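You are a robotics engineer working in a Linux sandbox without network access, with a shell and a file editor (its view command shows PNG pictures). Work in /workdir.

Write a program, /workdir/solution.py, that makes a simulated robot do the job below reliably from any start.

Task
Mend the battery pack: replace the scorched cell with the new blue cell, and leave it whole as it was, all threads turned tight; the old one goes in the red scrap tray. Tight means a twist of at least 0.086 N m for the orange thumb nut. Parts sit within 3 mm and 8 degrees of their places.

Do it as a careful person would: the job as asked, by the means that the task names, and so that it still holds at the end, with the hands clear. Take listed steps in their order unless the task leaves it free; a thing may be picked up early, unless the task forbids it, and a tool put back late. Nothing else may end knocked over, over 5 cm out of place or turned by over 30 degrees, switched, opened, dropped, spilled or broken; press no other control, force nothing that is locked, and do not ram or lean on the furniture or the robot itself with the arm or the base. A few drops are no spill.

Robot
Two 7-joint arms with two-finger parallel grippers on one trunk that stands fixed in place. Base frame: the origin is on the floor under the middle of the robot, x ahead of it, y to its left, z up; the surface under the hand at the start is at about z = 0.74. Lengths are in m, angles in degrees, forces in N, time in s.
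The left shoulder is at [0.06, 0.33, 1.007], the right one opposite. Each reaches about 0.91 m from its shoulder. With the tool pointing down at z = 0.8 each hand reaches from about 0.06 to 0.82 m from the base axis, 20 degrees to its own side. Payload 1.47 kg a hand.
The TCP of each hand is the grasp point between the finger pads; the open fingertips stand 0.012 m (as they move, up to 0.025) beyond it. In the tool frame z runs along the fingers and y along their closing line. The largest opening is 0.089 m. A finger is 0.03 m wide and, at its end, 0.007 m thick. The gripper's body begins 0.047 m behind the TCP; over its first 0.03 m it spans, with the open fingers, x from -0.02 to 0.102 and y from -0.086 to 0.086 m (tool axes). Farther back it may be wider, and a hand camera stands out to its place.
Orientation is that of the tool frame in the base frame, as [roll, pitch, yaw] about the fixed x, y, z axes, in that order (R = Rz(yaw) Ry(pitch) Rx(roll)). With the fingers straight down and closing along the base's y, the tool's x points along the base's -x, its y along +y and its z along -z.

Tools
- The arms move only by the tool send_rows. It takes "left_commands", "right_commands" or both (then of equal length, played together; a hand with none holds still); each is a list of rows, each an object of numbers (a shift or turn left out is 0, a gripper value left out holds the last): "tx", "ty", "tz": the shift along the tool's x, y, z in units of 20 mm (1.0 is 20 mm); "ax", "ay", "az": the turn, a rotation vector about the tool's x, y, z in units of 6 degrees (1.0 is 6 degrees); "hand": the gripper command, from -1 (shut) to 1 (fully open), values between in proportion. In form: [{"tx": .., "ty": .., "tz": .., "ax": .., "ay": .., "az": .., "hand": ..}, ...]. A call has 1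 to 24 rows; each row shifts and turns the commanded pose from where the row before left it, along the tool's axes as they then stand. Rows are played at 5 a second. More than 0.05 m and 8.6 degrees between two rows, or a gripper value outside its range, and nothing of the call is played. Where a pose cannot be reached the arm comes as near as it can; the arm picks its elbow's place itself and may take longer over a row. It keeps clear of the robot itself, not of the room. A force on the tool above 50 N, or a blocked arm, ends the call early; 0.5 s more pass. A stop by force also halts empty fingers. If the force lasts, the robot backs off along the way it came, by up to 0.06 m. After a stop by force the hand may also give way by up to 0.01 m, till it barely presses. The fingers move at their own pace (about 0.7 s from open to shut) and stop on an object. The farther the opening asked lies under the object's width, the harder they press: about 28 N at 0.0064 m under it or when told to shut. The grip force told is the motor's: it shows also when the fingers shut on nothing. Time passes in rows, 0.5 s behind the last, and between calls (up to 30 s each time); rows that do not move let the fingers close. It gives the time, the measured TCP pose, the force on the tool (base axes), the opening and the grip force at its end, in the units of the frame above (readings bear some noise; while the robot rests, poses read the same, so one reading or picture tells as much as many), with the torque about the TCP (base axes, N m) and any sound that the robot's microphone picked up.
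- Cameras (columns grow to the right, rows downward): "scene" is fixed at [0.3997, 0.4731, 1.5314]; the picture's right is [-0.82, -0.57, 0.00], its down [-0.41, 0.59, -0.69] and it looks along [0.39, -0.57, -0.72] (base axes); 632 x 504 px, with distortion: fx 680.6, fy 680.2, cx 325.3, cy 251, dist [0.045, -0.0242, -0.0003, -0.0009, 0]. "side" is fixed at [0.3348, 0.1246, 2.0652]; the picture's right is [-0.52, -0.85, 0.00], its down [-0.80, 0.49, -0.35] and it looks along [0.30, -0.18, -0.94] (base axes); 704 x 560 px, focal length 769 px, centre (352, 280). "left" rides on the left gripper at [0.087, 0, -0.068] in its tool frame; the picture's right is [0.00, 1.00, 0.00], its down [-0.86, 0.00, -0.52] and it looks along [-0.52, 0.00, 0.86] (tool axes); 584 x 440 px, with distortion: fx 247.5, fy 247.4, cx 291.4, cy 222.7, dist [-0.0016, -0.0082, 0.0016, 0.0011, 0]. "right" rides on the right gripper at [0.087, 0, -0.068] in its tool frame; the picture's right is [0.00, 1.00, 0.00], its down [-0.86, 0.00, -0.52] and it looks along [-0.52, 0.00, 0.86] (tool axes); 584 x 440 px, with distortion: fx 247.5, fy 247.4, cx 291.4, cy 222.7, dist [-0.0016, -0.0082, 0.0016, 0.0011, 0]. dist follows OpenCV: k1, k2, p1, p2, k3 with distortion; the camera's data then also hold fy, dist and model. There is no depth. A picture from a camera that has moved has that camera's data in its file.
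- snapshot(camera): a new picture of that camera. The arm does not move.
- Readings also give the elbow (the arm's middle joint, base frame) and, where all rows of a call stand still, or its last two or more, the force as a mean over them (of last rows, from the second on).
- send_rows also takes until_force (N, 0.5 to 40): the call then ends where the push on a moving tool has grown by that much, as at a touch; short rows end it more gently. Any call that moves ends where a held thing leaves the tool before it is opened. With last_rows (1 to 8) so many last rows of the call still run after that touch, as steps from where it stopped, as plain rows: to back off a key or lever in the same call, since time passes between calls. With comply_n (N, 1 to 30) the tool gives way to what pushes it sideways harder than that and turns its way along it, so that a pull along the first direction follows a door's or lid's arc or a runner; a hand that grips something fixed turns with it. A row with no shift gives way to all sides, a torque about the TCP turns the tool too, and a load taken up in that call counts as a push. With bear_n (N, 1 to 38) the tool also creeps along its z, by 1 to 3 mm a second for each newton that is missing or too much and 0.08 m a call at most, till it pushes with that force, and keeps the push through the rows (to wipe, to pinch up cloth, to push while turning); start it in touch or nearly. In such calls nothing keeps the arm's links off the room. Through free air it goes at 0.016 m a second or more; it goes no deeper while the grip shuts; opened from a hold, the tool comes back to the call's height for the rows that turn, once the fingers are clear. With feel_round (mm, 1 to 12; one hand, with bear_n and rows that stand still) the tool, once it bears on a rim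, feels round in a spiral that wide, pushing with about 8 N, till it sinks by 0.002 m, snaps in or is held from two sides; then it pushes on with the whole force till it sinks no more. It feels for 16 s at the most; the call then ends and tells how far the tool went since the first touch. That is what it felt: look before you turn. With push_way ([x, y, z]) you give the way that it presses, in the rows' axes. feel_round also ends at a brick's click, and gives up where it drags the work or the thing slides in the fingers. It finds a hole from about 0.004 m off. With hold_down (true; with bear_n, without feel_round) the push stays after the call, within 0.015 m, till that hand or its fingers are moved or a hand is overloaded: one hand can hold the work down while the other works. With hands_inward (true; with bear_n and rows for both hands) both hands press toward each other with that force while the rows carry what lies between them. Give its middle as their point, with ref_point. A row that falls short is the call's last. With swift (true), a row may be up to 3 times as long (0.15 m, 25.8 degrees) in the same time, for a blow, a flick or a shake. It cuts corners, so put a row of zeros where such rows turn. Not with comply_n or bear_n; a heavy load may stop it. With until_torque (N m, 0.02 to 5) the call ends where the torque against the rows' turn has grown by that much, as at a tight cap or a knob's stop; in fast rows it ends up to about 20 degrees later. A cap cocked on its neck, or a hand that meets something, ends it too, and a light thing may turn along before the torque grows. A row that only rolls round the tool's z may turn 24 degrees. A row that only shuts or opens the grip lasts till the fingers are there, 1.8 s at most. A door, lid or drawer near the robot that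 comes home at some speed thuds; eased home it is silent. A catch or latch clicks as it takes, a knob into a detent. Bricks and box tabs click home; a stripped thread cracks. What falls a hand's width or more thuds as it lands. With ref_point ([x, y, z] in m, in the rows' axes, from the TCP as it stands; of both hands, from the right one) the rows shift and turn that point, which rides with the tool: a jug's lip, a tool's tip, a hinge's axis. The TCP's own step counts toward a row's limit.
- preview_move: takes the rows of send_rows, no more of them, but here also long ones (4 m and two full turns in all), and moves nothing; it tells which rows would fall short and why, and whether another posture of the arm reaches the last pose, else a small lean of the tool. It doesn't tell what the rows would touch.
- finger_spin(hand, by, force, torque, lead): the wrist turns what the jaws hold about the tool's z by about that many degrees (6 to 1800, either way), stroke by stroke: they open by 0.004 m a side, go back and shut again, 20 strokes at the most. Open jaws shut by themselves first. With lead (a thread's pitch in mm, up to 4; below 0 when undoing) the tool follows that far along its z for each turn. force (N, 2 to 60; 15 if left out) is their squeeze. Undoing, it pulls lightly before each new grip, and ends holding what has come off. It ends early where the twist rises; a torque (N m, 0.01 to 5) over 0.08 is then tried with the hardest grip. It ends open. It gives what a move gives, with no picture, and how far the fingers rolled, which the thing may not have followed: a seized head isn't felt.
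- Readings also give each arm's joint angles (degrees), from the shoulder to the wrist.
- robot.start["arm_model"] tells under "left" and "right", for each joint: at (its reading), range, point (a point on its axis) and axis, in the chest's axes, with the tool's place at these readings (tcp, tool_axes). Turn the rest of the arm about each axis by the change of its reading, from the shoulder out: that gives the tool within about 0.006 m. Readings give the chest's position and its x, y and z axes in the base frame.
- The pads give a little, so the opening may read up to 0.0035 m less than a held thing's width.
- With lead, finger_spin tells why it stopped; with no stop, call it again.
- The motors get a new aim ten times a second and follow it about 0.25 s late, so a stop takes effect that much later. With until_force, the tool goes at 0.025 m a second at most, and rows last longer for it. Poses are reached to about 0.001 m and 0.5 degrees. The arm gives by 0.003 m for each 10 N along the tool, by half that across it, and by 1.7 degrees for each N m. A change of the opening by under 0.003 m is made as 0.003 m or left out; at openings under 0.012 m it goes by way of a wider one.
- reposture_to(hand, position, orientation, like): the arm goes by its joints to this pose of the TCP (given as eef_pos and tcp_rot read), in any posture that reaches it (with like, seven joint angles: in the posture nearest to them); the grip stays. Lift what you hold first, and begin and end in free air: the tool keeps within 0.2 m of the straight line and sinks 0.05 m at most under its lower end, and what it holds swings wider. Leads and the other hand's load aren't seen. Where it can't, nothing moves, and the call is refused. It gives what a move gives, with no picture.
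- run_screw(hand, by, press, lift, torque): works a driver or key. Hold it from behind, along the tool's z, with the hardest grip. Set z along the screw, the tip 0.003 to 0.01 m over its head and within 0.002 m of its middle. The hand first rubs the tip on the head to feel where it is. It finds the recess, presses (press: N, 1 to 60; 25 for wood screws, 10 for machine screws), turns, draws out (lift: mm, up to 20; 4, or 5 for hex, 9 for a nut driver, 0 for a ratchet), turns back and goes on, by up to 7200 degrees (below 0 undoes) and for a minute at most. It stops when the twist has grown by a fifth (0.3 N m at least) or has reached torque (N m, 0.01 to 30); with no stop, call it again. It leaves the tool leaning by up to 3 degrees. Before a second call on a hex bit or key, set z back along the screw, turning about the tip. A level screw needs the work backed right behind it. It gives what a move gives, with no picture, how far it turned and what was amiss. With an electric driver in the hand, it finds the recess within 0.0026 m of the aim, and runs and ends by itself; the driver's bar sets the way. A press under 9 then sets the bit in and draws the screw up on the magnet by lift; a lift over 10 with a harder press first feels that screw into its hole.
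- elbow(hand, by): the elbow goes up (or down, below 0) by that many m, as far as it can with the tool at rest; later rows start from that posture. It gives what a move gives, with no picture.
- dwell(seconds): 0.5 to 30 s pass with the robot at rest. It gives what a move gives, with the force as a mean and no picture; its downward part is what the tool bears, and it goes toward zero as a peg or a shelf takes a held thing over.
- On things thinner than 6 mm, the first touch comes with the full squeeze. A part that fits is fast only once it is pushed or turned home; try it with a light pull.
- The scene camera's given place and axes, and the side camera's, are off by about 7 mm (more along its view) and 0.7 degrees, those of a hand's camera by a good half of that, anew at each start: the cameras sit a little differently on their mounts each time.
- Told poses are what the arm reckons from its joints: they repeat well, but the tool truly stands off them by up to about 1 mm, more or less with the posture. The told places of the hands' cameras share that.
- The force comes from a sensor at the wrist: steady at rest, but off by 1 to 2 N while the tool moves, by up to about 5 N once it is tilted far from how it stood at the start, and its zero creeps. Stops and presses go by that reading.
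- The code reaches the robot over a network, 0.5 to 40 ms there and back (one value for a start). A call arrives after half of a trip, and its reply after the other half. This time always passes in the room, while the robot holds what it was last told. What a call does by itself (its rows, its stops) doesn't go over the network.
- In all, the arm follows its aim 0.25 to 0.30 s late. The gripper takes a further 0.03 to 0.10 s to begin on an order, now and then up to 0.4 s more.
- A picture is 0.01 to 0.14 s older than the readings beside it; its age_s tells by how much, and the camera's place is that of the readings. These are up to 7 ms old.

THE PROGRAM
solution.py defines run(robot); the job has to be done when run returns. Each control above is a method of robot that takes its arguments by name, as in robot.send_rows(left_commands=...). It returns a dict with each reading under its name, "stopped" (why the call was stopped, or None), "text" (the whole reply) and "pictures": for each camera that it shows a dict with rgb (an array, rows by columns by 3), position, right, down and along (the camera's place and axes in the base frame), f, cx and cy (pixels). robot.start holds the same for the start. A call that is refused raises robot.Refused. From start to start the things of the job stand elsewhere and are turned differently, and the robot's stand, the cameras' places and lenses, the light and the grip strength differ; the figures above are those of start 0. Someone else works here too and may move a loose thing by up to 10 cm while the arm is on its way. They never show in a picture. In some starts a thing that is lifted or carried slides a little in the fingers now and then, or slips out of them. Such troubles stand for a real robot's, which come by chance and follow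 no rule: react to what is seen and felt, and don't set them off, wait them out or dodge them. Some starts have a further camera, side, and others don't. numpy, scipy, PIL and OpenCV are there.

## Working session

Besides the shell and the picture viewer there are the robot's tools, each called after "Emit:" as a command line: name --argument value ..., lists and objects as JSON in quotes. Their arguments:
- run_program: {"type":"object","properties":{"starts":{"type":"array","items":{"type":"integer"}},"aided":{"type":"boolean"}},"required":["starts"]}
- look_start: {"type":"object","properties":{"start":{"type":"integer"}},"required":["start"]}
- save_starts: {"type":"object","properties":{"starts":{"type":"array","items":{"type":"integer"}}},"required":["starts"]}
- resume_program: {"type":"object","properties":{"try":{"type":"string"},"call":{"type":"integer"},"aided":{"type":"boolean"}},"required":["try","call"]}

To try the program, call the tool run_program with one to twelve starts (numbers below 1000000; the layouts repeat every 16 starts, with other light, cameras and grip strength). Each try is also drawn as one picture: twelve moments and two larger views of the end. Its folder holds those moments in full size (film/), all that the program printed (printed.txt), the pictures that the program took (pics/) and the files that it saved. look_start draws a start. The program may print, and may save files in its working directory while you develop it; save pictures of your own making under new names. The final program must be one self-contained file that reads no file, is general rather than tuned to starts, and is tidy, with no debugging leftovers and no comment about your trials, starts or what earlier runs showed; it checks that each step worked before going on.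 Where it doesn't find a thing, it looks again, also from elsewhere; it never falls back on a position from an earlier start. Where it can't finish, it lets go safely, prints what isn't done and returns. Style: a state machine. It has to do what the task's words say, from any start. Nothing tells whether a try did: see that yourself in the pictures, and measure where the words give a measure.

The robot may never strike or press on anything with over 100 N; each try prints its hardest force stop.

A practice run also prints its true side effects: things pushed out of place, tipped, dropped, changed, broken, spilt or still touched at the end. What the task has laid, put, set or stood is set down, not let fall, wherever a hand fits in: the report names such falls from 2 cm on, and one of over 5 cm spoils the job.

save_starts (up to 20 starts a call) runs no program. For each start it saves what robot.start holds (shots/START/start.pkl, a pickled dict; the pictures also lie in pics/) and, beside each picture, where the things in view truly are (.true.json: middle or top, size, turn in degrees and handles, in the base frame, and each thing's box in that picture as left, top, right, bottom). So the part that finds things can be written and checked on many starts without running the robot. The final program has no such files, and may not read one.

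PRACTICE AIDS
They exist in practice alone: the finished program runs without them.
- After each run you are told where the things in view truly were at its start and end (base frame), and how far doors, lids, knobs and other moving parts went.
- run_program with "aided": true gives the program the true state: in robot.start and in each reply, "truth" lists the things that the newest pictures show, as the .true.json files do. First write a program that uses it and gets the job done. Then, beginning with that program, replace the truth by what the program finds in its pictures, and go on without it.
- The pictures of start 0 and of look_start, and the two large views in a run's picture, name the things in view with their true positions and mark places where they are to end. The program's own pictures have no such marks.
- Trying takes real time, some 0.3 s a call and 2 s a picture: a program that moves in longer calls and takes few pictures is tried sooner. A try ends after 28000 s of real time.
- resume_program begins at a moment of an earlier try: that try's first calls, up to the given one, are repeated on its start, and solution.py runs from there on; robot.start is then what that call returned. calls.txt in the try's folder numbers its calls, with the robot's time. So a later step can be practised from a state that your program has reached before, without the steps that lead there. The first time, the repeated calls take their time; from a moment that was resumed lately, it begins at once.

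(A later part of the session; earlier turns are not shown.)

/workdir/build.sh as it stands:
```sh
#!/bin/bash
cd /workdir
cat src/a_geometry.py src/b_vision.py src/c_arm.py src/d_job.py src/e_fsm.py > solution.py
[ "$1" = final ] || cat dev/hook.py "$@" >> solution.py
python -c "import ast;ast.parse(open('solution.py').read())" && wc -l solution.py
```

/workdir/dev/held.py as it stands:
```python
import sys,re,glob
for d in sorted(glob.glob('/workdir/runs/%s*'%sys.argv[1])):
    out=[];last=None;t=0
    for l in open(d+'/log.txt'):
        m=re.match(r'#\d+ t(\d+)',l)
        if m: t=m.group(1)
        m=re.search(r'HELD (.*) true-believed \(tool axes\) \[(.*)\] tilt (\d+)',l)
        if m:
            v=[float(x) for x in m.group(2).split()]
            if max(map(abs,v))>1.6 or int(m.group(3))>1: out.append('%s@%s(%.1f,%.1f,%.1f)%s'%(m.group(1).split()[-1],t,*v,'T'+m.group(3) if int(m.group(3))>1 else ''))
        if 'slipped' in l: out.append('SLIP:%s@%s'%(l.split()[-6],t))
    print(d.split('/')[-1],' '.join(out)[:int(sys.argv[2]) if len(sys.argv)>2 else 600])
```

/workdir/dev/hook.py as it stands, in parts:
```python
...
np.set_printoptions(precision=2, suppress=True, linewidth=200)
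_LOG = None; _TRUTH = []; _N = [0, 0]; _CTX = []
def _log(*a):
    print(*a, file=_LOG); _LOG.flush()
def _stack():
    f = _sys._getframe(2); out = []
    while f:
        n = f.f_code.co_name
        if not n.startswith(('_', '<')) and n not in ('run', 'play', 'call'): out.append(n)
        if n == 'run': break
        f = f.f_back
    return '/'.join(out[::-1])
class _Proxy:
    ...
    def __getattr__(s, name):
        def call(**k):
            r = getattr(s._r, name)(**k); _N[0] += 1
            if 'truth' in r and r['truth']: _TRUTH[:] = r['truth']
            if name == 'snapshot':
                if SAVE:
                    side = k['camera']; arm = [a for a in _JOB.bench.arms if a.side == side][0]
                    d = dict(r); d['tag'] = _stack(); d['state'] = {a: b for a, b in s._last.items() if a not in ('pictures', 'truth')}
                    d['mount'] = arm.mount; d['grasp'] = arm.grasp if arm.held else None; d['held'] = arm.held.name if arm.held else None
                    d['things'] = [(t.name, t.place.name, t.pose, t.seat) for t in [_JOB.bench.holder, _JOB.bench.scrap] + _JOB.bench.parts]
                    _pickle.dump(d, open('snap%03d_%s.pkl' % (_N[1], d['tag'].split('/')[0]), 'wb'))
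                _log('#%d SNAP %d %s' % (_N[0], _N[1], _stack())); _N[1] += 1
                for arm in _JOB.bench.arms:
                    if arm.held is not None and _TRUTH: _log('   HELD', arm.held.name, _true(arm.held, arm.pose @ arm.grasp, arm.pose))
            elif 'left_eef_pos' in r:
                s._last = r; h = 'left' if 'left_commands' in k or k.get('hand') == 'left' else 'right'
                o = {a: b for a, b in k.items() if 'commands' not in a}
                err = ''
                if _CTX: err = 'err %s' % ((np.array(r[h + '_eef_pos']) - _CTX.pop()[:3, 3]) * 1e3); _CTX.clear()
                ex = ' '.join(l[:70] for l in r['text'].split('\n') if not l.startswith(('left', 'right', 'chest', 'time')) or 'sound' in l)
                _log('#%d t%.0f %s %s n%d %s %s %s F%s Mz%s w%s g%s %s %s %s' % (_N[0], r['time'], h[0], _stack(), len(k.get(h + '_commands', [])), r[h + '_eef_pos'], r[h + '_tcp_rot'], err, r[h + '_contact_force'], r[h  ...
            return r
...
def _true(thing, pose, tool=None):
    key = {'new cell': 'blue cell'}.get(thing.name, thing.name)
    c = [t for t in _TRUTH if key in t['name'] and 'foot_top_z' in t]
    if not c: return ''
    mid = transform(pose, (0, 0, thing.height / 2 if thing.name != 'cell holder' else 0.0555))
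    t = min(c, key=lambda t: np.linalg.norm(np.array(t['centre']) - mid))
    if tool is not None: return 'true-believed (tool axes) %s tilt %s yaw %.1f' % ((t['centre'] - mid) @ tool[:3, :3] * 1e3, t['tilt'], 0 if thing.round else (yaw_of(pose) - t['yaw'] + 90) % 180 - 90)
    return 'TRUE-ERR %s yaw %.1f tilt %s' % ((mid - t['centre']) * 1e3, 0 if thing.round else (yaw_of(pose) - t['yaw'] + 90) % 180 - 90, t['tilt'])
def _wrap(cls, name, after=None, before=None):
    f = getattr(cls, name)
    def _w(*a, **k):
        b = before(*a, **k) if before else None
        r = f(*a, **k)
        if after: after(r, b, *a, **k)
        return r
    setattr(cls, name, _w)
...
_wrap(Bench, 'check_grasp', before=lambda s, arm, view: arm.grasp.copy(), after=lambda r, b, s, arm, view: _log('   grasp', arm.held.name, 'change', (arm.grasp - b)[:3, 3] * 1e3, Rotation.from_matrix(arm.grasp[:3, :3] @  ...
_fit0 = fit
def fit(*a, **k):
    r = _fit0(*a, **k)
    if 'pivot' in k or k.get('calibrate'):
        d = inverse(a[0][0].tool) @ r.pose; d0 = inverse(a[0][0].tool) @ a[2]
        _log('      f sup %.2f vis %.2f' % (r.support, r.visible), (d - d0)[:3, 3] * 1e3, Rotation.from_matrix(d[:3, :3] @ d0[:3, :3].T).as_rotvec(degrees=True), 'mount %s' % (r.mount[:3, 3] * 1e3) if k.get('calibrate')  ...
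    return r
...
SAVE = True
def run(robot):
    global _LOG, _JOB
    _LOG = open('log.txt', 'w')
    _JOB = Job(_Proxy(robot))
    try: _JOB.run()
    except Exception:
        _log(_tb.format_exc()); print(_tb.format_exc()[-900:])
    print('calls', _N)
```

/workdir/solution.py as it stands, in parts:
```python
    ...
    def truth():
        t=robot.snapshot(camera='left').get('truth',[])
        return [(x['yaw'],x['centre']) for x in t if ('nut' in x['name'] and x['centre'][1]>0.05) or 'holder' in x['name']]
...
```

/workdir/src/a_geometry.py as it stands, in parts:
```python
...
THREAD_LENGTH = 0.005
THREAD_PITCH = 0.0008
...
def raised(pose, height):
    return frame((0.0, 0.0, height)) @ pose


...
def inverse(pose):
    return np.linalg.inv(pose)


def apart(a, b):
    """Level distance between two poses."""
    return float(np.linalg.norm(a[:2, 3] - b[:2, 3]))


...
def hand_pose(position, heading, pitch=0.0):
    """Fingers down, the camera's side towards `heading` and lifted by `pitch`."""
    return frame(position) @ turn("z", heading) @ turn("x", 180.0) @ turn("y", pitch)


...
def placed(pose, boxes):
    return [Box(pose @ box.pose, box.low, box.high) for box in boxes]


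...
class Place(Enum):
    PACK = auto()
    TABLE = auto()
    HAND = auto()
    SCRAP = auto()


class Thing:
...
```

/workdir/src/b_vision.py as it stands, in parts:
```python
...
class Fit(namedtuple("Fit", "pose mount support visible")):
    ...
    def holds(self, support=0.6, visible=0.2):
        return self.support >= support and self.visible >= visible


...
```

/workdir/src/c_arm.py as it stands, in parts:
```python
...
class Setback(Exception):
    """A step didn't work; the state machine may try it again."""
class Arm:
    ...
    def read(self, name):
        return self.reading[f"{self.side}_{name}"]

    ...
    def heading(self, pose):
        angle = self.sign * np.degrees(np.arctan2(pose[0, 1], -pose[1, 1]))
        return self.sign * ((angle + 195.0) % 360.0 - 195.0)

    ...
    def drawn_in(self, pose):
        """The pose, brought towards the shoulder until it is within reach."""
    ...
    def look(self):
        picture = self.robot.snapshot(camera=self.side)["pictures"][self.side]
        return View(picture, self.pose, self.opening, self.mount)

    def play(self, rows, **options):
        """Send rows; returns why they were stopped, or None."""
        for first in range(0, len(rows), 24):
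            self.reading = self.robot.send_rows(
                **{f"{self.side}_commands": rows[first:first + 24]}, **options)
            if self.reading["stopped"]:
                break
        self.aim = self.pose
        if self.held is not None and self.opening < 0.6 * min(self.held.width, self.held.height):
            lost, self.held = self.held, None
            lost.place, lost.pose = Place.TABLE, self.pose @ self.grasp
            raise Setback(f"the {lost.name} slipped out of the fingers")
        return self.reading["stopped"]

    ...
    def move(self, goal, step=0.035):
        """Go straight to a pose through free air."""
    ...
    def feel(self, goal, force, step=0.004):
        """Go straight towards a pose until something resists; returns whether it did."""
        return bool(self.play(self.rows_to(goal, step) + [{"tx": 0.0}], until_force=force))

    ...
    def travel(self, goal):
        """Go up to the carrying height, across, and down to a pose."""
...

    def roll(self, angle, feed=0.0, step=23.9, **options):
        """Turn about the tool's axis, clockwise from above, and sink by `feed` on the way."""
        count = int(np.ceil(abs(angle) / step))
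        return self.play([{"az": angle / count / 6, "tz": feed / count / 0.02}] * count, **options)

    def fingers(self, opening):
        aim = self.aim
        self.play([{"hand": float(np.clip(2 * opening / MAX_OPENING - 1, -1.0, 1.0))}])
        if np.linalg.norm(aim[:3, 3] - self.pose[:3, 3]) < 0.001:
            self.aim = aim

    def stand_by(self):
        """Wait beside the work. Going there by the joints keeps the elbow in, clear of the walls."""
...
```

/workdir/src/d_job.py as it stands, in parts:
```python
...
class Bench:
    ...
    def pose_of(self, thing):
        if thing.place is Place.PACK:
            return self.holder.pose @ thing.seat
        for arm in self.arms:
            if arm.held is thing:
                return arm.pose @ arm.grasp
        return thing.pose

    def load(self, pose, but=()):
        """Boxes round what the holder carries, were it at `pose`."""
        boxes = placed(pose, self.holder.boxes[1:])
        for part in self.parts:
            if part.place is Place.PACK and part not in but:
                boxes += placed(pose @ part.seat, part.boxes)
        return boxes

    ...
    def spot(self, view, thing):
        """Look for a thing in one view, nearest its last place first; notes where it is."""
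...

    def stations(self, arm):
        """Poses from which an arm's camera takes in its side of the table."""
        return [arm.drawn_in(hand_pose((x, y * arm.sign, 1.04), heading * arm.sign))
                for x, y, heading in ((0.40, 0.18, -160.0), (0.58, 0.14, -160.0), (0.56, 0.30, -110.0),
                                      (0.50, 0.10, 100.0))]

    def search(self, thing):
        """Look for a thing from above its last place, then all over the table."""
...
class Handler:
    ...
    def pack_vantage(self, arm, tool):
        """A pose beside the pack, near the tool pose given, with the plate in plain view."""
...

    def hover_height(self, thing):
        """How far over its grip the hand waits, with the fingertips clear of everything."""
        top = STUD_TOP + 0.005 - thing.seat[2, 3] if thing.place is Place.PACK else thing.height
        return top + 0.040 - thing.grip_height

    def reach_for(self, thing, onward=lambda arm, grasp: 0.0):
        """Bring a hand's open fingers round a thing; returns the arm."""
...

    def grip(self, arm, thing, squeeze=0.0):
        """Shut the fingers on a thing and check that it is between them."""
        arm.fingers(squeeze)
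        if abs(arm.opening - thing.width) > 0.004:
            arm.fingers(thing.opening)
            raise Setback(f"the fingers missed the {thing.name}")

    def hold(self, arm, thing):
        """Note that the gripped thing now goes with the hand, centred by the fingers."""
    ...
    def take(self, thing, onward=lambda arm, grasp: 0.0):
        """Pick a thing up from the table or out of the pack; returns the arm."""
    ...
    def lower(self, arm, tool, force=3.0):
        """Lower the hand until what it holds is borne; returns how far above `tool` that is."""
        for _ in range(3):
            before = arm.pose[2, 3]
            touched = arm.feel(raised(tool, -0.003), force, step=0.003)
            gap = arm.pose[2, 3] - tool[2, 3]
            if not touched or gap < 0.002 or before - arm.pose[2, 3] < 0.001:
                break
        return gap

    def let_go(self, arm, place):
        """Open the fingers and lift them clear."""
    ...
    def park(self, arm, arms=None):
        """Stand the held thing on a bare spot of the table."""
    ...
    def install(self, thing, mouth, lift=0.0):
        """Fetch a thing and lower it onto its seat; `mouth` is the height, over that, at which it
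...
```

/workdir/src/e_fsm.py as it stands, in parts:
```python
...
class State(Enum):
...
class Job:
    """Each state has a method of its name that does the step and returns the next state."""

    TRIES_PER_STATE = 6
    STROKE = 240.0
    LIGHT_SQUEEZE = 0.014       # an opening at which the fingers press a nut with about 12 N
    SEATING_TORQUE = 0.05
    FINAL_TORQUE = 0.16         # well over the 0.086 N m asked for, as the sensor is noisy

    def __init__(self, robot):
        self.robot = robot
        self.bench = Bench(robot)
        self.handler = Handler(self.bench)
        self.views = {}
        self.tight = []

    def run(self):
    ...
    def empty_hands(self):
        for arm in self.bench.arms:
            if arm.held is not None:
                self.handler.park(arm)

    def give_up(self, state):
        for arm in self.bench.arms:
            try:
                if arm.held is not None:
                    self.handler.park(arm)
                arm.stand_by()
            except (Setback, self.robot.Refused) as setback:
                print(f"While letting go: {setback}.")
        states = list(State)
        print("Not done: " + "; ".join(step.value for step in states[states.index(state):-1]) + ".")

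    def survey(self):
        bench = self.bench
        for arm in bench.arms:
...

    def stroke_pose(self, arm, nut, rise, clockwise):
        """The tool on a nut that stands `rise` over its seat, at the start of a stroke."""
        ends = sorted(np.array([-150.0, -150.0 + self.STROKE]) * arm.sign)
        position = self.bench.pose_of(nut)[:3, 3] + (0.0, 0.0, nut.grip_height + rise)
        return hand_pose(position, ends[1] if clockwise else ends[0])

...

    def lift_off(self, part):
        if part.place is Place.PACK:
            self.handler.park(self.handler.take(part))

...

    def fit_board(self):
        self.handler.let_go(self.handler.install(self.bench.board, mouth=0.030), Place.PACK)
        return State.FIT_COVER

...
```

```bash
cd /workdir; python - <<'E'
p='src/a_geometry.py'; s=open(p).read()
s=s.replace("    SCRAP = auto()\n","    SCRAP = auto()\n    LOST = auto()\n")
open(p,'w').write(s)

p='src/c_arm.py'; s=open(p).read()
s=s.replace("lost.place, lost.pose = Place.TABLE, self.pose @ self.grasp","lost.place, lost.pose = Place.LOST, self.pose @ self.grasp")
old=s[s.index("    def roll(self"):s.index("    def fingers(self")]
new='''    def roll(self, angle, feed=0.0):
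        """Turn about the tool's axis, clockwise from above, and sink by `feed` on the way."""
        count = int(np.ceil(abs(angle) / 23.9))
        self.play([{"az": angle / count / 6, "tz": feed / count / 0.02}] * count)

    def twist_after(self, angle):
        """Turn a little and read the twist at rest, where the sensor is steady."""
        self.play([{"az": angle / 6}, {"az": 0.0}, {"az": 0.0}])
        return self.read("moment")[2]

'''
s=s.replace(old,new)
open(p,'w').write(s)

p='src/d_job.py'; s=open(p).read()
s=s.replace('''    def stations(self, arm):''','''    def seated_at(self, views, part):
        """Where a part is that sits on or a little over its seat in the pack, or None."""
        seat = self.holder.pose @ part.seat
        others = [box for other in self.parts if other.place is Place.PACK and other is not part
                  and other.seat[2, 3] + other.height > part.seat[2, 3] + part.height
                  for box in placed(self.pose_of(other), other.boxes)]
        slack = np.array([0.002, 0.002, 0.005, 0.01, 0.01, 0.01])
        results = [fit(views, part.pieces, raised(seat, rise), slack, lambda pose, view: others, 5.0)
                   for rise in (0.0, THREAD_LENGTH)]
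        result = max(results, key=lambda result: result.support)
        return result.pose if result.holds(support=0.5) and apart(result.pose, seat) < 0.003 else None

    def stations(self, arm):''')
s=s.replace('''            touched = arm.feel(raised(tool, -0.003), force, step=0.003)''','''            touched = arm.feel(raised(tool, -0.006), force, step=0.003)''')
s=s.replace('''    def hover_height(self, thing):''','''    def view_pack(self, arm):
        """Look at the pack from where the hand is and from beside it; returns the two views."""
        bench, views = self.bench, [arm.look()]
        arm.travel(self.pack_vantage(arm, arm.pose))
        views.append(arm.look())
        before = bench.holder.pose
        if not bench.spot(views[1], bench.holder):
            bench.search(bench.holder)
        if apart(bench.holder.pose, before) > 0.005:
            return self.view_pack(arm)
        return views

    def rise_over_seat(self, arm, part):
        """How far over its seat a part is seen to sit; it counts as lost if it isn't there."""
        bench = self.bench
        pose = bench.seated_at(self.view_pack(arm), part)
        if pose is None:
            part.pose, part.place = bench.pose_of(part), Place.LOST
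            raise Setback(f"the {part.name} doesn't show in its place")
        return pose[2, 3] - bench.pose_of(part)[2, 3]

    def hover_height(self, thing):''')
open(p,'w').write(s)

p='src/e_fsm.py'; s=open(p).read()
s=s.replace('''    LIGHT_SQUEEZE = 0.014       # an opening at which the fingers press a nut with about 12 N
    SEATING_TORQUE = 0.05
    FINAL_TORQUE = 0.16         # well over the 0.086 N m asked for, as the sensor is noisy
''','''    STROKES_PER_THREAD = THREAD_LENGTH / THREAD_PITCH * 360.0 / STROKE
    TIGHT = 0.095               # N m; a little over the 0.086 asked for
''')
s=s.replace('''                self.handler.park(arm)

    def give_up''','''                self.handler.park(arm)
        for part in self.bench.parts:
            if part.place is Place.LOST:
                self.find_lost(part)

    def find_lost(self, part):
        bench = self.bench
        arm = min(bench.arms, key=lambda arm: apart(arm.pose, part.pose))
        if apart(part.pose, bench.holder.pose) < 0.12 and bench.seated_at(self.handler.view_pack(arm), part) is not None:
            part.place = Place.PACK
            return
        bench.search(part)
        part.place = Place.TABLE

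    def give_up''')
old=s[s.index("    def stroke_pose("):s.index("    def lift_off(")]
new='''    def stroke(self, arm, nut, way, angle=STROKE):
        """Turn the open hand back, grip a nut on its axis and turn it; `way` is 1 to do it up and
        -1 to undo it. Returns the twist that the sensor reads before the grip."""
        ends = np.array([-150.0, -150.0 + self.STROKE]) * arm.sign
        position = self.bench.pose_of(nut)[:3, 3] + (0.0, 0.0, nut.grip_height + 0.7 * THREAD_LENGTH)
        tool = hand_pose(position, way * max(way * ends))
        arm.fingers(nut.opening)
        back = arm.heading(arm.pose) - arm.heading(tool)
        if abs(back) > 8.0:
            arm.roll(back)
        arm.move(tool)
        idle = arm.read("moment")[2]
        self.handler.grip(arm, nut)
        arm.roll(way * angle, feed=way * angle / 360.0 * THREAD_PITCH)
        return idle

    def leave_nut(self, arm, nut):
        """Lift the hand off a nut; returns how far over its seat the nut is seen to stand."""
        arm.fingers(nut.opening)
        arm.move(arm.drawn_in(raised(arm.pose, 0.03)), step=0.012)
        return self.handler.rise_over_seat(arm, nut)

    def undo_nut(self):
        bench, handler = self.bench, self.handler
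        mounted = [nut for nut in bench.nuts if nut.place is Place.PACK]
        if not mounted:
            return State.LIFT_COVER
        nut = mounted[0]
        arm = handler.reach_for(nut)
        for strokes in range(1, 20):
            self.stroke(arm, nut, -1)
            if strokes > self.STROKES_PER_THREAD + 0.5:
                handler.hold(arm, nut)
                arm.grasp = inverse(hand_pose((0.0, 0.0, nut.grip_height - 0.001), 0.0))
                if not arm.feel(raised(arm.pose, 0.016), force=3.5, step=0.002):
                    handler.park(arm)
                    return State.UNDO_NUT
                arm.held, nut.place = None, Place.PACK
        self.leave_nut(arm, nut)
        raise Setback("the thumb nut doesn't come off")

'''
s=s.replace(old,new)
old=s[s.index("    def fit_board("):s.index("def run(robot)")]
new='''    def refit(self, part, mouth):
        handler = self.handler
        if part.place is not Place.PACK:
            arm = handler.install(part, mouth)
            handler.let_go(arm, Place.PACK)
            if handler.rise_over_seat(arm, part) > 0.002:
                handler.take(part)
                raise Setback(f"the {part.name} isn't down on its seat")

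    def fit_board(self):
        self.refit(self.bench.board, mouth=0.030)
        return State.FIT_COVER

    def fit_cover(self):
        self.refit(self.bench.cover, mouth=0.019)
        return State.FIT_NUT

    def fit_nut(self):
        loose = [nut for nut in self.bench.nuts[::-1] if nut.place is not Place.PACK]
        if not loose:
            return State.TIGHTEN_NUT
        nut = loose[0]
        arm = self.handler.install(nut, mouth=0.010, lift=THREAD_LENGTH)
        arm.held, nut.place = None, Place.PACK
        for _ in range(int(self.STROKES_PER_THREAD) - 1):
            self.stroke(arm, nut, 1)
        if self.leave_nut(arm, nut) > 0.7 * THREAD_LENGTH:
            raise Setback("the thumb nut hasn't run down its thread")
        return State.FIT_NUT

    def tighten_nut(self):
        loose = [nut for nut in self.bench.nuts if nut not in self.tight]
        if not loose:
            return State.CHECK
        nut = loose[0]
        arm = self.handler.reach_for(nut)
        firm = 0
        for _ in range(8):
            idle = self.stroke(arm, nut, 1, self.STROKE - 20.0)
            twists = sorted(arm.twist_after(2.5) - idle for _ in range(6))
            firm += twists[-2] >= self.TIGHT
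            if firm == 2:
                break
        if self.leave_nut(arm, nut) > 0.002 or firm < 2:
            raise Setback("the thumb nut doesn't come tight")
        self.tight.append(nut)
        return State.TIGHTEN_NUT

    def check(self):
        for arm in self.bench.arms:
            arm.stand_by()
        return State.DONE


'''
s=s.replace(old,new)
open(p,'w').write(s)
p='src/d_job.py'; s=open(p).read()
s=s.replace('''    def grip(self, arm, thing, squeeze=0.0):''','''    def grip(self, arm, thing):''').replace("arm.fingers(squeeze)","arm.fingers(0.0)")
open(p,'w').write(s)
p='dev/hook.py'; s=open(p).read()
s=s.replace("_fit0 = fit","""_wrap(Bench, 'seated_at', after=lambda r, b, s, views, part: _log('   seated', part.name, None if r is None else ((r - s.holder.pose @ part.seat)[:3, 3] * 1e3, _true(part, r))))
_fit0 = fit""")
s=s.replace("if 'pivot' in k or k.get('calibrate'):","if 'pivot' in k or k.get('calibrate') or 'seated_at' in _stack():")
s=s.replace("""                _log('#%d SNAP""","""                _TL.append((_N[0], s._last['time'], [(t['name'], t['centre'], t['yaw'], t['tilt']) for t in r.get('truth', []) if 'foot_top_z' in t and 'shirt' not in t['name'] and 'leaflet' not in t['name']])); _pickle.dump(_TL, open('truth.pkl', 'wb'))
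                _log('#%d SNAP""")
s=s.replace("_LOG = None;","_TL = []; _LOG = None;")
open(p,'w').write(s)
E
./build.sh
```

```text
1443 solution.py
```

Emit:
run_program --starts '[14,15,16,19]' --aided true

```text
start 14: the program ran to its end; ended at 931 s after 614 calls; force stops 0; side effects: none; picture: runs/025_start14/film.png
truly, at the start (base frame, m): cell holder middle [0.612, -0.008, 0.795], turned -57.0 degrees; blue cell middle [0.633, 0.187, 0.776], turned 177.0 degrees; pack cover middle [0.612, -0.008, 0.796], turned -57.0 degrees; orange thumb nut middle [0.575, 0.048, 0.846], turned -57.0 degrees; orange thumb nut middle [0.649, -0.064, 0.846], turned -57.0 degrees; red scrap tray top [0.649, -0.192, 0.744], turned -98.0 degrees; pack parts tray middle [0.648, 0.277, 0.748], turned -84.0 degrees; red scrap tray middle [0.649, -0.192, 0.752], turned -98.0 degrees
truly, at the end (base frame, m): cell holder middle [0.602, -0.046, 0.795], turned -78.0 degrees; blue cell middle [0.608, -0.069, 0.788], turned -123.0 degrees; pack cover middle [0.603, -0.045, 0.796], turned -78.0 degrees; orange thumb nut middle [0.589, 0.019, 0.846], turned -42.0 degrees; orange thumb nut middle [0.616, -0.112, 0.846], turned 151.0 degrees; scorched cell middle [0.652, -0.197, 0.776], turned -29.0 degrees; red scrap tray top [0.652, -0.198, 0.744], turned -97.0 degrees
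Setback while tightening the thumb nuts: the fingers missed the thumb nut.
The pack is mended and the scorched cell is in the scrap tray.
calls [614, 84]

start 15: the program ran to its end; ended at 817 s after 558 calls; force stops 0; side effects: none; picture: runs/025_start15/film.png
truly, at the start (base frame, m): cell holder middle [0.573, -0.066, 0.795], turned -75.0 degrees; blue cell middle [0.669, 0.06, 0.776], turned -38.0 degrees; pack cover middle [0.573, -0.066, 0.796], turned -75.0 degrees; orange thumb nut middle [0.555, -0.001, 0.846], turned -75.0 degrees; orange thumb nut middle [0.591, -0.13, 0.846], turned -75.0 degrees; red scrap tray top [0.711, -0.279, 0.744], turned 58.0 degrees
truly, at the end (base frame, m): cell holder middle [0.615, -0.066, 0.795], turned -117.0 degrees; blue cell middle [0.615, -0.066, 0.788], turned -117.0 degrees; blue cell middle [0.604, -0.087, 0.788], turned -109.0 degrees; blue cell middle [0.594, -0.107, 0.788], turned -117.0 degrees; contact board middle [0.614, -0.066, 0.826], turned -117.0 degrees; pack cover middle [0.616, -0.066, 0.796], turned -117.0 degrees; orange thumb nut middle [0.645, -0.006, 0.846], turned 97.0 degrees; orange thumb nut middle [0.584, -0.125, 0.846], turned 82.0 degrees; scorched cell middle [0.711, -0.278, 0.776], turned -38.0 degrees; red scrap tray top [0.711, -0.279, 0.744], turned 58.0 degrees; yellow patch lead middle [0.42, 0.608, 0.742]
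The pack is mended and the scorched cell is in the scrap tray.
calls [558, 81]

start 16: the program ran to its end; ended at 730 s after 432 calls; force stops 0; side effects: none; picture: runs/025_start16/film.png
truly, at the start (base frame, m): cell holder middle [0.644, -0.048, 0.795], turned -123.0 degrees; blue cell middle [0.71, 0.163, 0.776], turned 50.0 degrees; pack cover middle [0.644, -0.048, 0.796], turned -123.0 degrees; orange thumb nut middle [0.681, 0.008, 0.846], turned -123.0 degrees; orange thumb nut middle [0.607, -0.104, 0.846], turned -123.0 degrees; red scrap tray top [0.804, -0.228, 0.744], turned -97.0 degrees; pack parts tray middle [0.746, 0.219, 0.748], turned -85.0 degrees
truly, at the end (base frame, m): cell holder middle [0.644, -0.048, 0.795], turned -124.0 degrees; blue cell middle [0.67, -0.01, 0.788], turned -124.0 degrees; blue cell middle [0.657, -0.029, 0.788], turned -124.0 degrees; blue cell middle [0.826, -0.222, 0.776], turned -165.0 degrees; blue cell middle [0.632, -0.067, 0.788], turned 23.0 degrees; blue cell middle [0.619, -0.086, 0.788], turned -124.0 degrees; contact board middle [0.417, -0.049, 0.745], turned -90.0 degrees; pack cover middle [0.48, -0.225, 0.78], turned -25.0 degrees; orange thumb nut middle [0.498, 0.048, 0.75], turned -117.0 degrees; orange thumb nut middle [0.497, -0.144, 0.75], turned 112.0 degrees; scorched cell middle [0.804, -0.228, 0.776], turned -165.0 degrees; red scrap tray top [0.804, -0.228, 0.744], turned -97.0 degrees
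Setback while fitting the new cell: the new cell doesn't show in its socket.
Setback while fitting the new cell: the new cell doesn't show in its socket.
Setback while fitting the new cell: the new cell doesn't show in its socket.
Setback while fitting the new cell: the new cell doesn't show in its socket.
Setback while fitting the new cell: the new cell doesn't show in its socket.
Setback while fitting the new cell: the new cell doesn't show in its socket.
Not done: fitting the new cell; refitting the contact board; refitting the cover; putting the thumb nuts back on; tightening the thumb nuts; checking the mended pack.
calls [432, 77]

start 19: the program ran to its end; ended at 819 s after 552 calls; force stops 0; side effects: none; picture: runs/025_start19/film.png
truly, at the start (base frame, m): cell holder middle [0.617, -0.107, 0.795], turned -85.0 degrees; blue cell middle [0.567, 0.094, 0.776], turned -36.0 degrees; pack cover middle [0.617, -0.107, 0.796], turned -85.0 degrees; orange thumb nut middle [0.611, -0.04, 0.846], turned -85.0 degrees; orange thumb nut middle [0.623, -0.173, 0.846], turned -85.0 degrees; red scrap tray top [0.629, -0.283, 0.744], turned -101.0 degrees; pack parts tray middle [0.602, 0.152, 0.748], turned -94.0 degrees; red scrap tray middle [0.629, -0.283, 0.752], turned -101.0 degrees
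truly, at the end (base frame, m): cell holder middle [0.617, -0.107, 0.795], turned -89.0 degrees; blue cell middle [0.618, -0.13, 0.788], turned -17.0 degrees; pack cover middle [0.617, -0.107, 0.796], turned -89.0 degrees; orange thumb nut middle [0.616, -0.04, 0.846], turned 86.0 degrees; orange thumb nut middle [0.618, -0.174, 0.846], turned 48.0 degrees; scorched cell middle [0.629, -0.283, 0.776], turned -29.0 degrees; red scrap tray top [0.629, -0.283, 0.744], turned -101.0 degrees; red scrap tray middle [0.629, -0.283, 0.752], turned -101.0 degrees
The pack is mended and the scorched cell is in the scrap tray.
calls [552, 79]
```

```bash
cd /workdir; cat > dev/tl.py <<'E'
# timeline of true moves of things not in the hand
import sys,pickle,glob,numpy as np
for d in sorted(glob.glob('/workdir/runs/%s*'%sys.argv[1])):
    try: TL=pickle.load(open(d+'/truth.pkl','rb'))
    except Exception: continue
    print(d.split('/')[-1]); last={}
    for call,t,things in TL:
        for n,c,y,tilt in things:
            if n not in ('cell holder','red scrap tray','pack parts tray'): continue
            if n in last:
                c0,y0,call0=last[n]; dd=np.linalg.norm(np.subtract(c,c0)); dy=(y-y0+90)%180-90
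                if dd>0.0035 or abs(dy)>2.5 or tilt>1: print('  ',n,'calls %d-%d t%.0f moved %.0f mm %.0f deg tilt %d'%(call0,call,t,dd*1e3,dy,tilt))
            last[n]=(c,y,call)
E
python dev/tl.py 025; python dev/held.py 025; grep -c leant runs/025*/log.txt; python - <<'E'
import re
for s in (16,):
    last=None
    for l in open(f'/workdir/runs/025_start{s}/log.txt'):
        m=re.match(r'#(\d+) t(\d+) . (\w+)',l)
        if m and m.group(3)!=last: last=m.group(3); print(f'{last}#{m.group(1)}t{m.group(2)}',end=' ')
    print()
E
grep -E "fit (scorched|new)|grasp (sco|new)|SNAP.*(inspect|scrap|fit_cell)" runs/025_start16/log.txt | cut -c1-200 | head -50
```

```text
025_start14
   cell holder calls 471-515 t800 moved 37 mm -15 deg tilt 0
   red scrap tray calls 471-515 t800 moved 7 mm 1 deg tilt 0
   cell holder calls 521-559 t857 moved 5 mm -6 deg tilt 0
025_start15
   cell holder calls 512-550 t804 moved 44 mm -41 deg tilt 0
025_start16
025_start19
   cell holder calls 463-501 t751 moved 2 mm -3 deg tilt 0
025_start14 cell@423(0.1,-0.2,-0.1)T9 nut@530(0.0,0.4,0.3)T2 nut@533(0.3,-0.1,-0.2)T2
025_start15 board@336(-1.9,-0.0,-0.3) cell@411(0.0,0.5,0.4)T9 cell@414(0.9,0.1,-1.8) board@455(-1.7,0.1,-0.0) nut@613(0.3,0.4,-1.9) nut@616(0.1,0.3,-2.1)
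025_start16 nut@170(-0.9,0.4,-2.6) cell@387(-0.2,0.2,0.8)T20
025_start19 cell@405(-0.5,0.1,0.7)T10
runs/025_start14/log.txt:0
runs/025_start15/log.txt:0
runs/025_start16/log.txt:0
runs/025_start19/log.txt:0
survey#1t2 calibrate#11t16 undo_nut#41t62 lift_cover#184t295 lift_board#207t329 inspect_cells#229t358 scrap_cell#233t363 fit_cell#258t404 give_up#431t727 
   fit new cell 1 sup 1.00 vis 1.00 [716.3 163.3 740. ] yaw 2.6 TRUE-ERR [ 6.32  0.26 -3.5 ] yaw 0.0 tilt 0
#232 SNAP 36 inspect_cells/cell_tops/look
#236 SNAP 37 scrap_cell/take/reach_for/close_in/look
#238 SNAP 38 scrap_cell/take/reach_for/close_in/look
#244 SNAP 39 scrap_cell/take/look
   grasp scorched cell change [0. 0. 0.] [0. 0. 0.] now [-23.37   0.    66.29] TRUE-ERR [-0.65  0.02  0.31] yaw 0.0 tilt 0
#247 SNAP 40 scrap_cell/close_in/look
   grasp scorched cell change [0. 0. 0.] [0. 0. 0.] now [-23.37   0.    66.29] TRUE-ERR [ 0.27 -0.05  0.77] yaw 0.0 tilt 20
#250 SNAP 41 scrap_cell/close_in/look
#262 SNAP 42 fit_cell/install/take/reach_for/close_in/look
   fit new cell 1 sup 1.00 vis 1.00 [709.7 163.6 744. ] yaw 1.2 TRUE-ERR [-0.34  0.62  0.5 ] yaw 0.0 tilt 0
#265 SNAP 43 fit_cell/install/take/reach_for/close_in/look
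   fit new cell 2 sup 0.97 vis 1.00 [710.  163.5 744. ] yaw 12.6 TRUE-ERR [-0.02  0.55  0.49] yaw 0.0 tilt 0
#272 SNAP 44 fit_cell/install/close_in/look
   grasp new cell change [-0.1  -0.22 -0.22] [-0.03 -0.11  0.01] now [-0.03 -0.22 64.29] TRUE-ERR [ 0.22 -1.04  0.71] yaw 0.0 tilt 0
#275 SNAP 45 fit_cell/install/close_in/look
   grasp new cell change [-0.13 -0.02 -0.  ] [-0.07 -0.14  0.  ] now [-0.16 -0.25 64.29] TRUE-ERR [-0.41 -0.38  0.21] yaw 0.0 tilt 0
#285 SNAP 46 fit_cell/cell_tops/look
#288 SNAP 47 fit_cell/install/take/reach_for/close_in/look
#291 SNAP 48 fit_cell/install/take/reach_for/close_in/look
#297 SNAP 49 fit_cell/install/take/look
   grasp new cell change [ 0.36  0.16 -0.05] [-0.05  0.4  -0.  ] now [ 0.1   0.16 63.82] TRUE-ERR [-0.65  0.14 -0.32] yaw 0.0 tilt 0
#300 SNAP 50 fit_cell/install/close_in/look
   grasp new cell change [-0.56  0.14  0.47] [-0.08 -0.62  0.  ] now [-0.47  0.29 64.29] TRUE-ERR [-0.34  0.13 -0.89] yaw 0.0 tilt 0
#304 SNAP 51 fit_cell/install/close_in/look
   grasp new cell change [-0.21 -0.23  1.41] [ 0.28 -0.23  0.01] now [-0.68  0.06 65.69] TRUE-ERR [-0.9   0.01  0.1 ] yaw 0.0 tilt 0
#316 SNAP 52 fit_cell/cell_tops/look
#319 SNAP 53 fit_cell/install/take/reach_for/close_in/look
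#322 SNAP 54 fit_cell/install/take/reach_for/close_in/look
#328 SNAP 55 fit_cell/install/take/look
   grasp new cell change [ 0.45 -0.36 -0.45] [ 0.26  0.49 -0.  ] now [ 0.33 -0.36 63.74] TRUE-ERR [-0.18  0.46  0.26] yaw 0.0 tilt 0
#331 SNAP 56 fit_cell/install/close_in/look
   grasp new cell change [-0.62 -0.21  0.16] [ 0.17 -0.69 -0.01] now [-0.29 -0.57 63.9 ] TRUE-ERR [0.17 0.28 0.3 ] yaw 0.0 tilt 1
#334 SNAP 57 fit_cell/install/close_in/look
   grasp new cell change [ 0.22  0.16 -0.1 ] [-0.18  0.24  0.  ] now [-0.07 -0.41 63.81] TRUE-ERR [-0.35  0.12  0.29] yaw 0.0 tilt 0
#343 SNAP 58 fit_cell/cell_tops/look
#346 SNAP 59 fit_cell/install/take/reach_for/close_in/look
#349 SNAP 60 fit_cell/install/take/reach_for/close_in/look
#355 SNAP 61 fit_cell/install/take/look
   grasp new cell change [ 0.44 -0.19 -0.1 ] [ 0.03  0.49 -0.  ] now [ 1.5  -0.19 63.07] TRUE-ERR [0.35 0.11 0.52] yaw 0.0 tilt 0
#358 SNAP 62 fit_cell/install/close_in/look
   grasp new cell change [-0.6  -0.03  0.35] [-0.06 -0.67  0.01] now [ 0.91 -0.22 63.42] TRUE-ERR [-0.21  0.   -0.12] yaw 0.0 tilt 0
#361 SNAP 63 fit_cell/install/close_in/look
   grasp new cell change [ 0.62  0.05 -0.4 ] [-0.1  0.7 -0. ] now [ 1.53 -0.17 63.01] TRUE-ERR [-0.18  0.64  0.28] yaw 0.0 tilt 0
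#372 SNAP 64 fit_cell/cell_tops/look
#375 SNAP 65 fit_cell/install/take/reach_for/close_in/look
#378 SNAP 66 fit_cell/install/take/reach_for/close_in/look
#384 SNAP 67 fit_cell/install/take/look
   grasp new cell change [ 0.19 -0.01  0.08] [-0.15  0.21  0.  ] now [ 0.5  -0.01 64.26] TRUE-ERR [-0.24 -0.25 -0.15] yaw 0.0 tilt 1
#387 SNAP 68 fit_cell/install/close_in/look
```

```bash
cd /workdir; cat > dev/tw.py <<'E'
import sys,re,glob
for d in sorted(glob.glob('/workdir/runs/%s*'%sys.argv[1])):
    print(d.split('/')[-1]); line=''
    for l in open(d+'/log.txt'):
        if 'tighten_nut/' in l and 'Mz' in l:
            mz=re.search(r'Mz(\S+)',l).group(1); F=re.search(r'F(\[.*?\])',l).group(1)
            if 'stroke/move' in l: line+='\n  %s idle %s'%(l.split()[0],mz)
            elif 'grip/' in l: line+=' grip %s w%s |'%(F,re.search(r' w(\S+)',l).group(1))
            elif 'twist_after' in l: line+=' '+mz; lastF=F
            elif 'stroke/roll' in l and ' g2' in l: line+=' roll %s %s |'%(mz,F)
        if 'seated' in l and line: line+='\n'+re.sub(' +',' ',l.rstrip())
    print(line)
E
python dev/tw.py 025
```

```text
025_start14

  #476 idle -0.01 grip [2.3, -1.0, -0.5] w0.0177 | roll -0.02 [0.2, -1.7, -0.2] | -0.01 0.01 -0.01 0.01 -0.02 -0.01
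  #487 idle -0.01 grip [-0.3, -0.6, -0.8] w0.0173 | roll 0.16 [-1.3, -1.1, -0.7] | 0.08 0.07 0.13 0.09 0.14 0.12
  #498 idle 0.0 grip [2.8, -2.0, -0.3] w0.0173 | roll 0.01 [2.2, 0.2, 0.0] | 0.01 0.01 0.01 0.01 0.02 0.01
  #509 idle -0.02 grip [-0.3, -1.0, -1.1] w0.0 | grip [-0.3, -1.0, -0.9] w0.034 |
  #526 idle -0.02 grip [1.6, -1.2, -0.4] w0.0177 | roll 0.13 [2.5, -2.1, -0.9] | 0.06 0.13 0.13 0.12 0.14 0.13
  #537 idle 0.0 grip [1.7, -1.5, -0.2] w0.0173 | roll 0.13 [2.1, -1.8, -1.3] | 0.06 0.07 0.0 0.08 0.09 0.11
  #548 idle 0.0 grip [1.9, -1.3, -1.0] w0.0173 | roll 0.08 [1.8, -1.0, 0.5] | 0.08 0.06 0.13 0.12 0.07 0.1
 seated thumb nut (array([0.23, 0.68, 1.64]), 'TRUE-ERR [0.08 0.81 1.64] yaw 0.0 tilt 0')
  #577 idle 0.02 grip [-0.3, 1.0, -0.2] w0.0177 | roll 0.03 [-1.1, 3.0, 0.0] | 0.03 0.03 0.02 0.03 0.02 0.02
  #588 idle 0.02 grip [0.1, 0.3, -0.1] w0.0173 | roll 0.13 [-1.7, 0.6, 1.1] | 0.15 0.08 0.15 0.1 0.12 0.13
  #599 idle 0.02 grip [-1.6, -2.4, 0.9] w0.0177 | roll 0.18 [-2.2, -1.7, 0.7] | 0.09 0.13 0.11 0.14 0.12 0.11
 seated thumb nut (array([ 0.25, 0.26, -0.52]), 'TRUE-ERR [ 0.16 0.34 -0.53] yaw 0.0 tilt 0')
025_start15

  #470 idle 0.0 grip [0.2, 0.8, 0.1] w0.0175 | roll -0.02 [-0.8, 1.4, 0.7] | 0.01 0.02 0.04 0.04 0.03 0.04
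  #481 idle 0.0 grip [0.4, 1.7, 0.2] w0.0172 | roll 0.2 [-0.2, 0.3, 0.5] | 0.14 0.14 0.13 0.13 0.11 0.12
  #492 idle 0.01 grip [0.6, 1.6, 0.3] w0.0172 | roll 0.13 [2.1, 1.5, 0.4] | 0.09 0.11 0.11 0.14 0.13 0.16
 seated thumb nut (array([ 0.4 , 1.16, -1.29]), 'TRUE-ERR [-0.5 0.61 -1.3 ] yaw 0.0 tilt 0')
  #517 idle 0.01 grip [-1.3, -0.3, 1.0] w0.0172 | roll -0.01 [-1.3, -0.3, 0.3] | 0.02 0.01 0.02 0.01 0.01 0.01
  #528 idle 0.01 grip [0.1, -0.3, 0.7] w0.0175 | roll 0.21 [-2.6, -3.4, 3.5] | 0.14 0.16 0.14 0.19 0.13 0.14
  #539 idle 0.01 grip [-0.2, -2.3, 0.6] w0.0175 | roll 0.26 [-3.6, -3.1, 1.3] | 0.17 0.21 0.18 0.19 0.16 0.13
 seated thumb nut (array([ 1.1 , 0.07, -1.74]), 'TRUE-ERR [ 0.66 -0.39 -1.75] yaw 0.0 tilt 0')
025_start16

025_start19

  #468 idle 0.0 grip [1.1, 1.0, -0.1] w0.0175 | roll -0.02 [0.4, 0.5, -0.2] | -0.03 -0.01 -0.02 0.01 0.02 0.0
  #479 idle 0.0 grip [-0.1, -0.1, 0.0] w0.0175 | roll 0.15 [1.6, 2.2, 0.0] | 0.04 0.13 0.08 0.12 0.12 0.12
  #490 idle 0.0 grip [-0.3, 0.3, -0.1] w0.0173 | roll 0.18 [3.0, 2.8, -0.1] | 0.08 0.08 0.11 0.11 0.13 0.07
 seated thumb nut (array([ 0.38, 0.71, -0.8 ]), 'TRUE-ERR [-0.18 1.05 -0.82] yaw 0.0 tilt 0')
  #514 idle -0.01 grip [-0.5, -0.4, 0.2] w0.0175 | roll -0.02 [0.4, -2.6, -0.3] | 0.0 0.0 0.01 0.02 0.01 -0.01
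  #525 idle -0.01 grip [0.0, -2.5, -0.2] w0.0175 | roll 0.17 [-3.1, -2.6, 0.9] | 0.12 0.12 0.09 0.11 0.07 0.12
  #536 idle -0.01 grip [-0.4, -0.9, -0.4] w0.0173 | roll 0.14 [-2.5, -1.9, -0.1] | 0.08 0.14 0.07 0.15 0.16 0.12
 seated thumb nut (array([ 0.33, 0.12, -1.06]), 'TRUE-ERR [-0.04 0.18 -1.06] yaw 0.0 tilt 0')
```

```bash
cd /workdir; grep -h -B2 "seated " runs/025*/log.txt | grep -v "^--" | sed -E 's/ +/ /g' | cut -c1-130 | paste - - - | sed -E 's/\t/ |/g; s/f sup//g; s/array//' | cut -c1-260; for s in 14 15 19; do python - <<E
import re
last=None
for l in open('/workdir/runs/025_start$s/log.txt'):
    m=re.match(r'#(\d+) t(\d+) . (\w+)',l)
    if m and m.group(3)!=last: last=m.group(3); print(f'{last}#{m.group(1)}t{m.group(2)}',end=' ')
print()
E
done; grep -c "bear_n" runs/025*/log.txt
```

```text
  0.60 vis 1.00 [-0.9 1.06 1.09] [-0.07 -0.48 0.53]  |  0.60 vis 1.00 [-0.92 1.03 6.04] [-0.05 -0.46 0.53]  | seated contact board (([ 1.38, -0.17, -1.09]), 'TRUE-ERR [ 0.07 -0.49 -1.07] yaw 0.2 tilt 0')
  0.93 vis 1.00 [0.08 0.77 0.82] [ 0.21 -0.35 -0.02]  |  0.93 vis 1.00 [0.09 0.75 5.81] [ 0.21 -0.35 -0.02]  | seated cover (([ 0.59, 0.49, -0.82]), 'TRUE-ERR [ 0.12 -0.16 -0.81] yaw -0.3 tilt 0')
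  1.00 vis 1.00 [-0.21 -0.24 0.02] [0.22 0.11 0.02]  |  0.99 vis 1.00 [-0.14 -0.23 4.91] [0.27 0.14 0.02]  | seated thumb nut (([ 0.24, 0.2 , -0.02]), 'TRUE-ERR [ 0.34 0.72 -0.02] yaw 0.0 tilt 0')
  0.76 vis 1.00 [-0.16 0.04 -0.68] [-0.06 -0.03 -0.01]  |  0.82 vis 1.00 [-0.08 0. 4.1 ] [-0.06 -0.01 -0. ]  | seated thumb nut (([0.07, 0.05, 0.9 ]), 'TRUE-ERR [-0.26 -0.14 0.9 ] yaw 0.0 tilt 0')
  0.76 vis 0.47 [-0.58 -0.43 -1.63] [ 0.08 -0.03 0. ]  |  0.74 vis 0.47 [ 0.01 -0.07 2.91] [ 0.09 -0.03 -0. ]  | seated thumb nut (([0.23, 0.68, 1.64]), 'TRUE-ERR [0.08 0.81 1.64] yaw 0.0 tilt 0')
  1.00 vis 1.00 [-0.24 -0.27 0.52] [0.25 0.25 0.02]  |  1.00 vis 1.00 [-0.23 -0.26 5.46] [0.23 0.22 0.02]  | seated thumb nut (([ 0.25, 0.26, -0.52]), 'TRUE-ERR [ 0.16 0.34 -0.53] yaw 0.0 tilt 0')
  0.74 vis 1.00 [-0.98 0.87 0.63] [ 0.44 -0.27 0.29]  |  0.74 vis 1.00 [-0.98 0.87 5.59] [ 0.43 -0.27 0.29]  | seated contact board (([ 1.09, -0.72, -0.63]), 'TRUE-ERR [ 0.39 0.34 -0.63] yaw 0.0 tilt 0')
  0.99 vis 1.00 [-0.3 0.63 1.07] [ 0.31 0.08 -0.02]  |  0.99 vis 1.00 [-0.28 0.64 6.04] [ 0.31 0.08 -0.02]  | seated cover (([ 0.69, -0.13, -1.07]), 'TRUE-ERR [ 0.02 -0.34 -1.08] yaw 0.4 tilt 0')
  0.95 vis 1.00 [-0.45 -0.2 0.44] [ 0.1 -0.07 -0.01]  |  0.95 vis 1.00 [-0.46 -0.21 5.46] [0.14 0. 0.01]  | seated thumb nut (([ 0.2 , 0.45, -0.44]), 'TRUE-ERR [-0.06 0.05 -0.45] yaw 0.0 tilt 0')
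  0.62 vis 1.00 [-1.53 -0.58 0.7 ] [ 0.04 -0.11 0.01]  |  0.62 vis 1.00 [-1.46 -0.59 5.58] [ 0.08 -0.12 0.01]  | seated thumb nut (([ 0.58, 1.53, -0.69]), 'TRUE-ERR [ 0.27 1.39 -0.7 ] yaw 0.0 tilt 0')
  0.67 vis 1.00 [-1.13 -0.48 1.29] [ 0.02 -0.13 -0. ]  |  0.67 vis 1.00 [-1.02 -0.5 6.09] [ 0.05 -0.15 -0. ]  | seated thumb nut (([ 0.4 , 1.16, -1.29]), 'TRUE-ERR [-0.5 0.61 -1.3 ] yaw 0.0 tilt 0')
  0.98 vis 1.00 [ 0.18 -1.08 1.74] [0.02 0.08 0. ]  |  0.97 vis 1.00 [ 0.16 -0.98 6.5 ] [0.08 0.04 0.01]  | seated thumb nut (([ 1.1 , 0.07, -1.74]), 'TRUE-ERR [ 0.66 -0.39 -1.75] yaw 0.0 tilt 0')
  0.47 vis 1.00 [0.39 0.38 0.46] [-0.41 -0.35 0.05]  |  0.57 vis 1.00 [0.4 0.37 5.42] [-0.07 -0.31 0.03]  | seated contact board (([ 0.35, 0.43, -0.42]), 'TRUE-ERR [ 0.14 0.13 -0.42] yaw -0.1 tilt 0')
  0.90 vis 1.00 [0.03 0.29 0.43] [ 0.15 -0.5 -0.27]  |  0.90 vis 1.00 [0.02 0.34 5.41] [ 0.15 -0.5 -0.27]  | seated cover (([ 0.29, 0.05, -0.42]), 'TRUE-ERR [ 0.24 0.07 -0.41] yaw 0.1 tilt 0')
  1.00 vis 1.00 [-0.22 -0.48 0.51] [ 0.16 -0.03 0.01]  |  1.00 vis 1.00 [-0.22 -0.46 5.5 ] [0.13 0. 0.01]  | seated thumb nut (([ 0.48, 0.22, -0.51]), 'TRUE-ERR [ 0.63 0.37 -0.5 ] yaw 0.0 tilt 0')
  0.79 vis 1.00 [-0.83 -0.62 0.22] [0.11 0.01 0.01]  |  0.79 vis 1.00 [-0.85 -0.63 5.16] [ 0.09 -0.02 0.01]  | seated thumb nut (([ 0.62, 0.83, -0.22]), 'TRUE-ERR [ 0.34 0.95 -0.23] yaw 0.0 tilt 0')
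  0.72 vis 1.00 [-0.67 -0.44 0.81] [ 0.19 -0.04 0.01]  |  0.67 vis 1.00 [-0.62 -0.39 5.76] [ 0.15 -0.04 0.01]  | seated thumb nut (([ 0.38, 0.71, -0.8 ]), 'TRUE-ERR [-0.18 1.05 -0.82] yaw 0.0 tilt 0')
  1.00 vis 1.00 [-0.1 -0.34 1.06] [0.23 0.17 0.02]  |  1.00 vis 1.00 [-0.14 -0.36 6.03] [0.27 0.06 0.03]  | seated thumb nut (([ 0.33, 0.12, -1.06]), 'TRUE-ERR [-0.04 0.18 -1.06] yaw 0.0 tilt 0')
survey#1t2 calibrate#11t16 undo_nut#41t62 lift_cover#184t299 lift_board#207t332 inspect_cells#229t359 scrap_cell#233t364 fit_cell#258t400 fit_board#286t449 fit_cover#310t478 fit_nut#335t514 tighten_nut#466t734 check#613t925 
survey#1t2 calibrate#11t15 undo_nut#41t62 lift_cover#182t287 lift_board#205t319 inspect_cells#227t346 scrap_cell#231t350 fit_cell#257t387 fit_board#286t436 fit_cover#310t465 fit_nut#335t501 tighten_nut#460t689 check#557t810 
survey#1t2 calibrate#11t15 undo_nut#41t62 lift_cover#182t286 lift_board#205t318 inspect_cells#227t345 scrap_cell#231t350 fit_cell#256t384 fit_board#281t423 fit_cover#305t454 fit_nut#330t489 tighten_nut#458t696 check#551t813 
runs/025_start14/log.txt:0
runs/025_start15/log.txt:0
runs/025_start16/log.txt:1
runs/025_start19/log.txt:0
```

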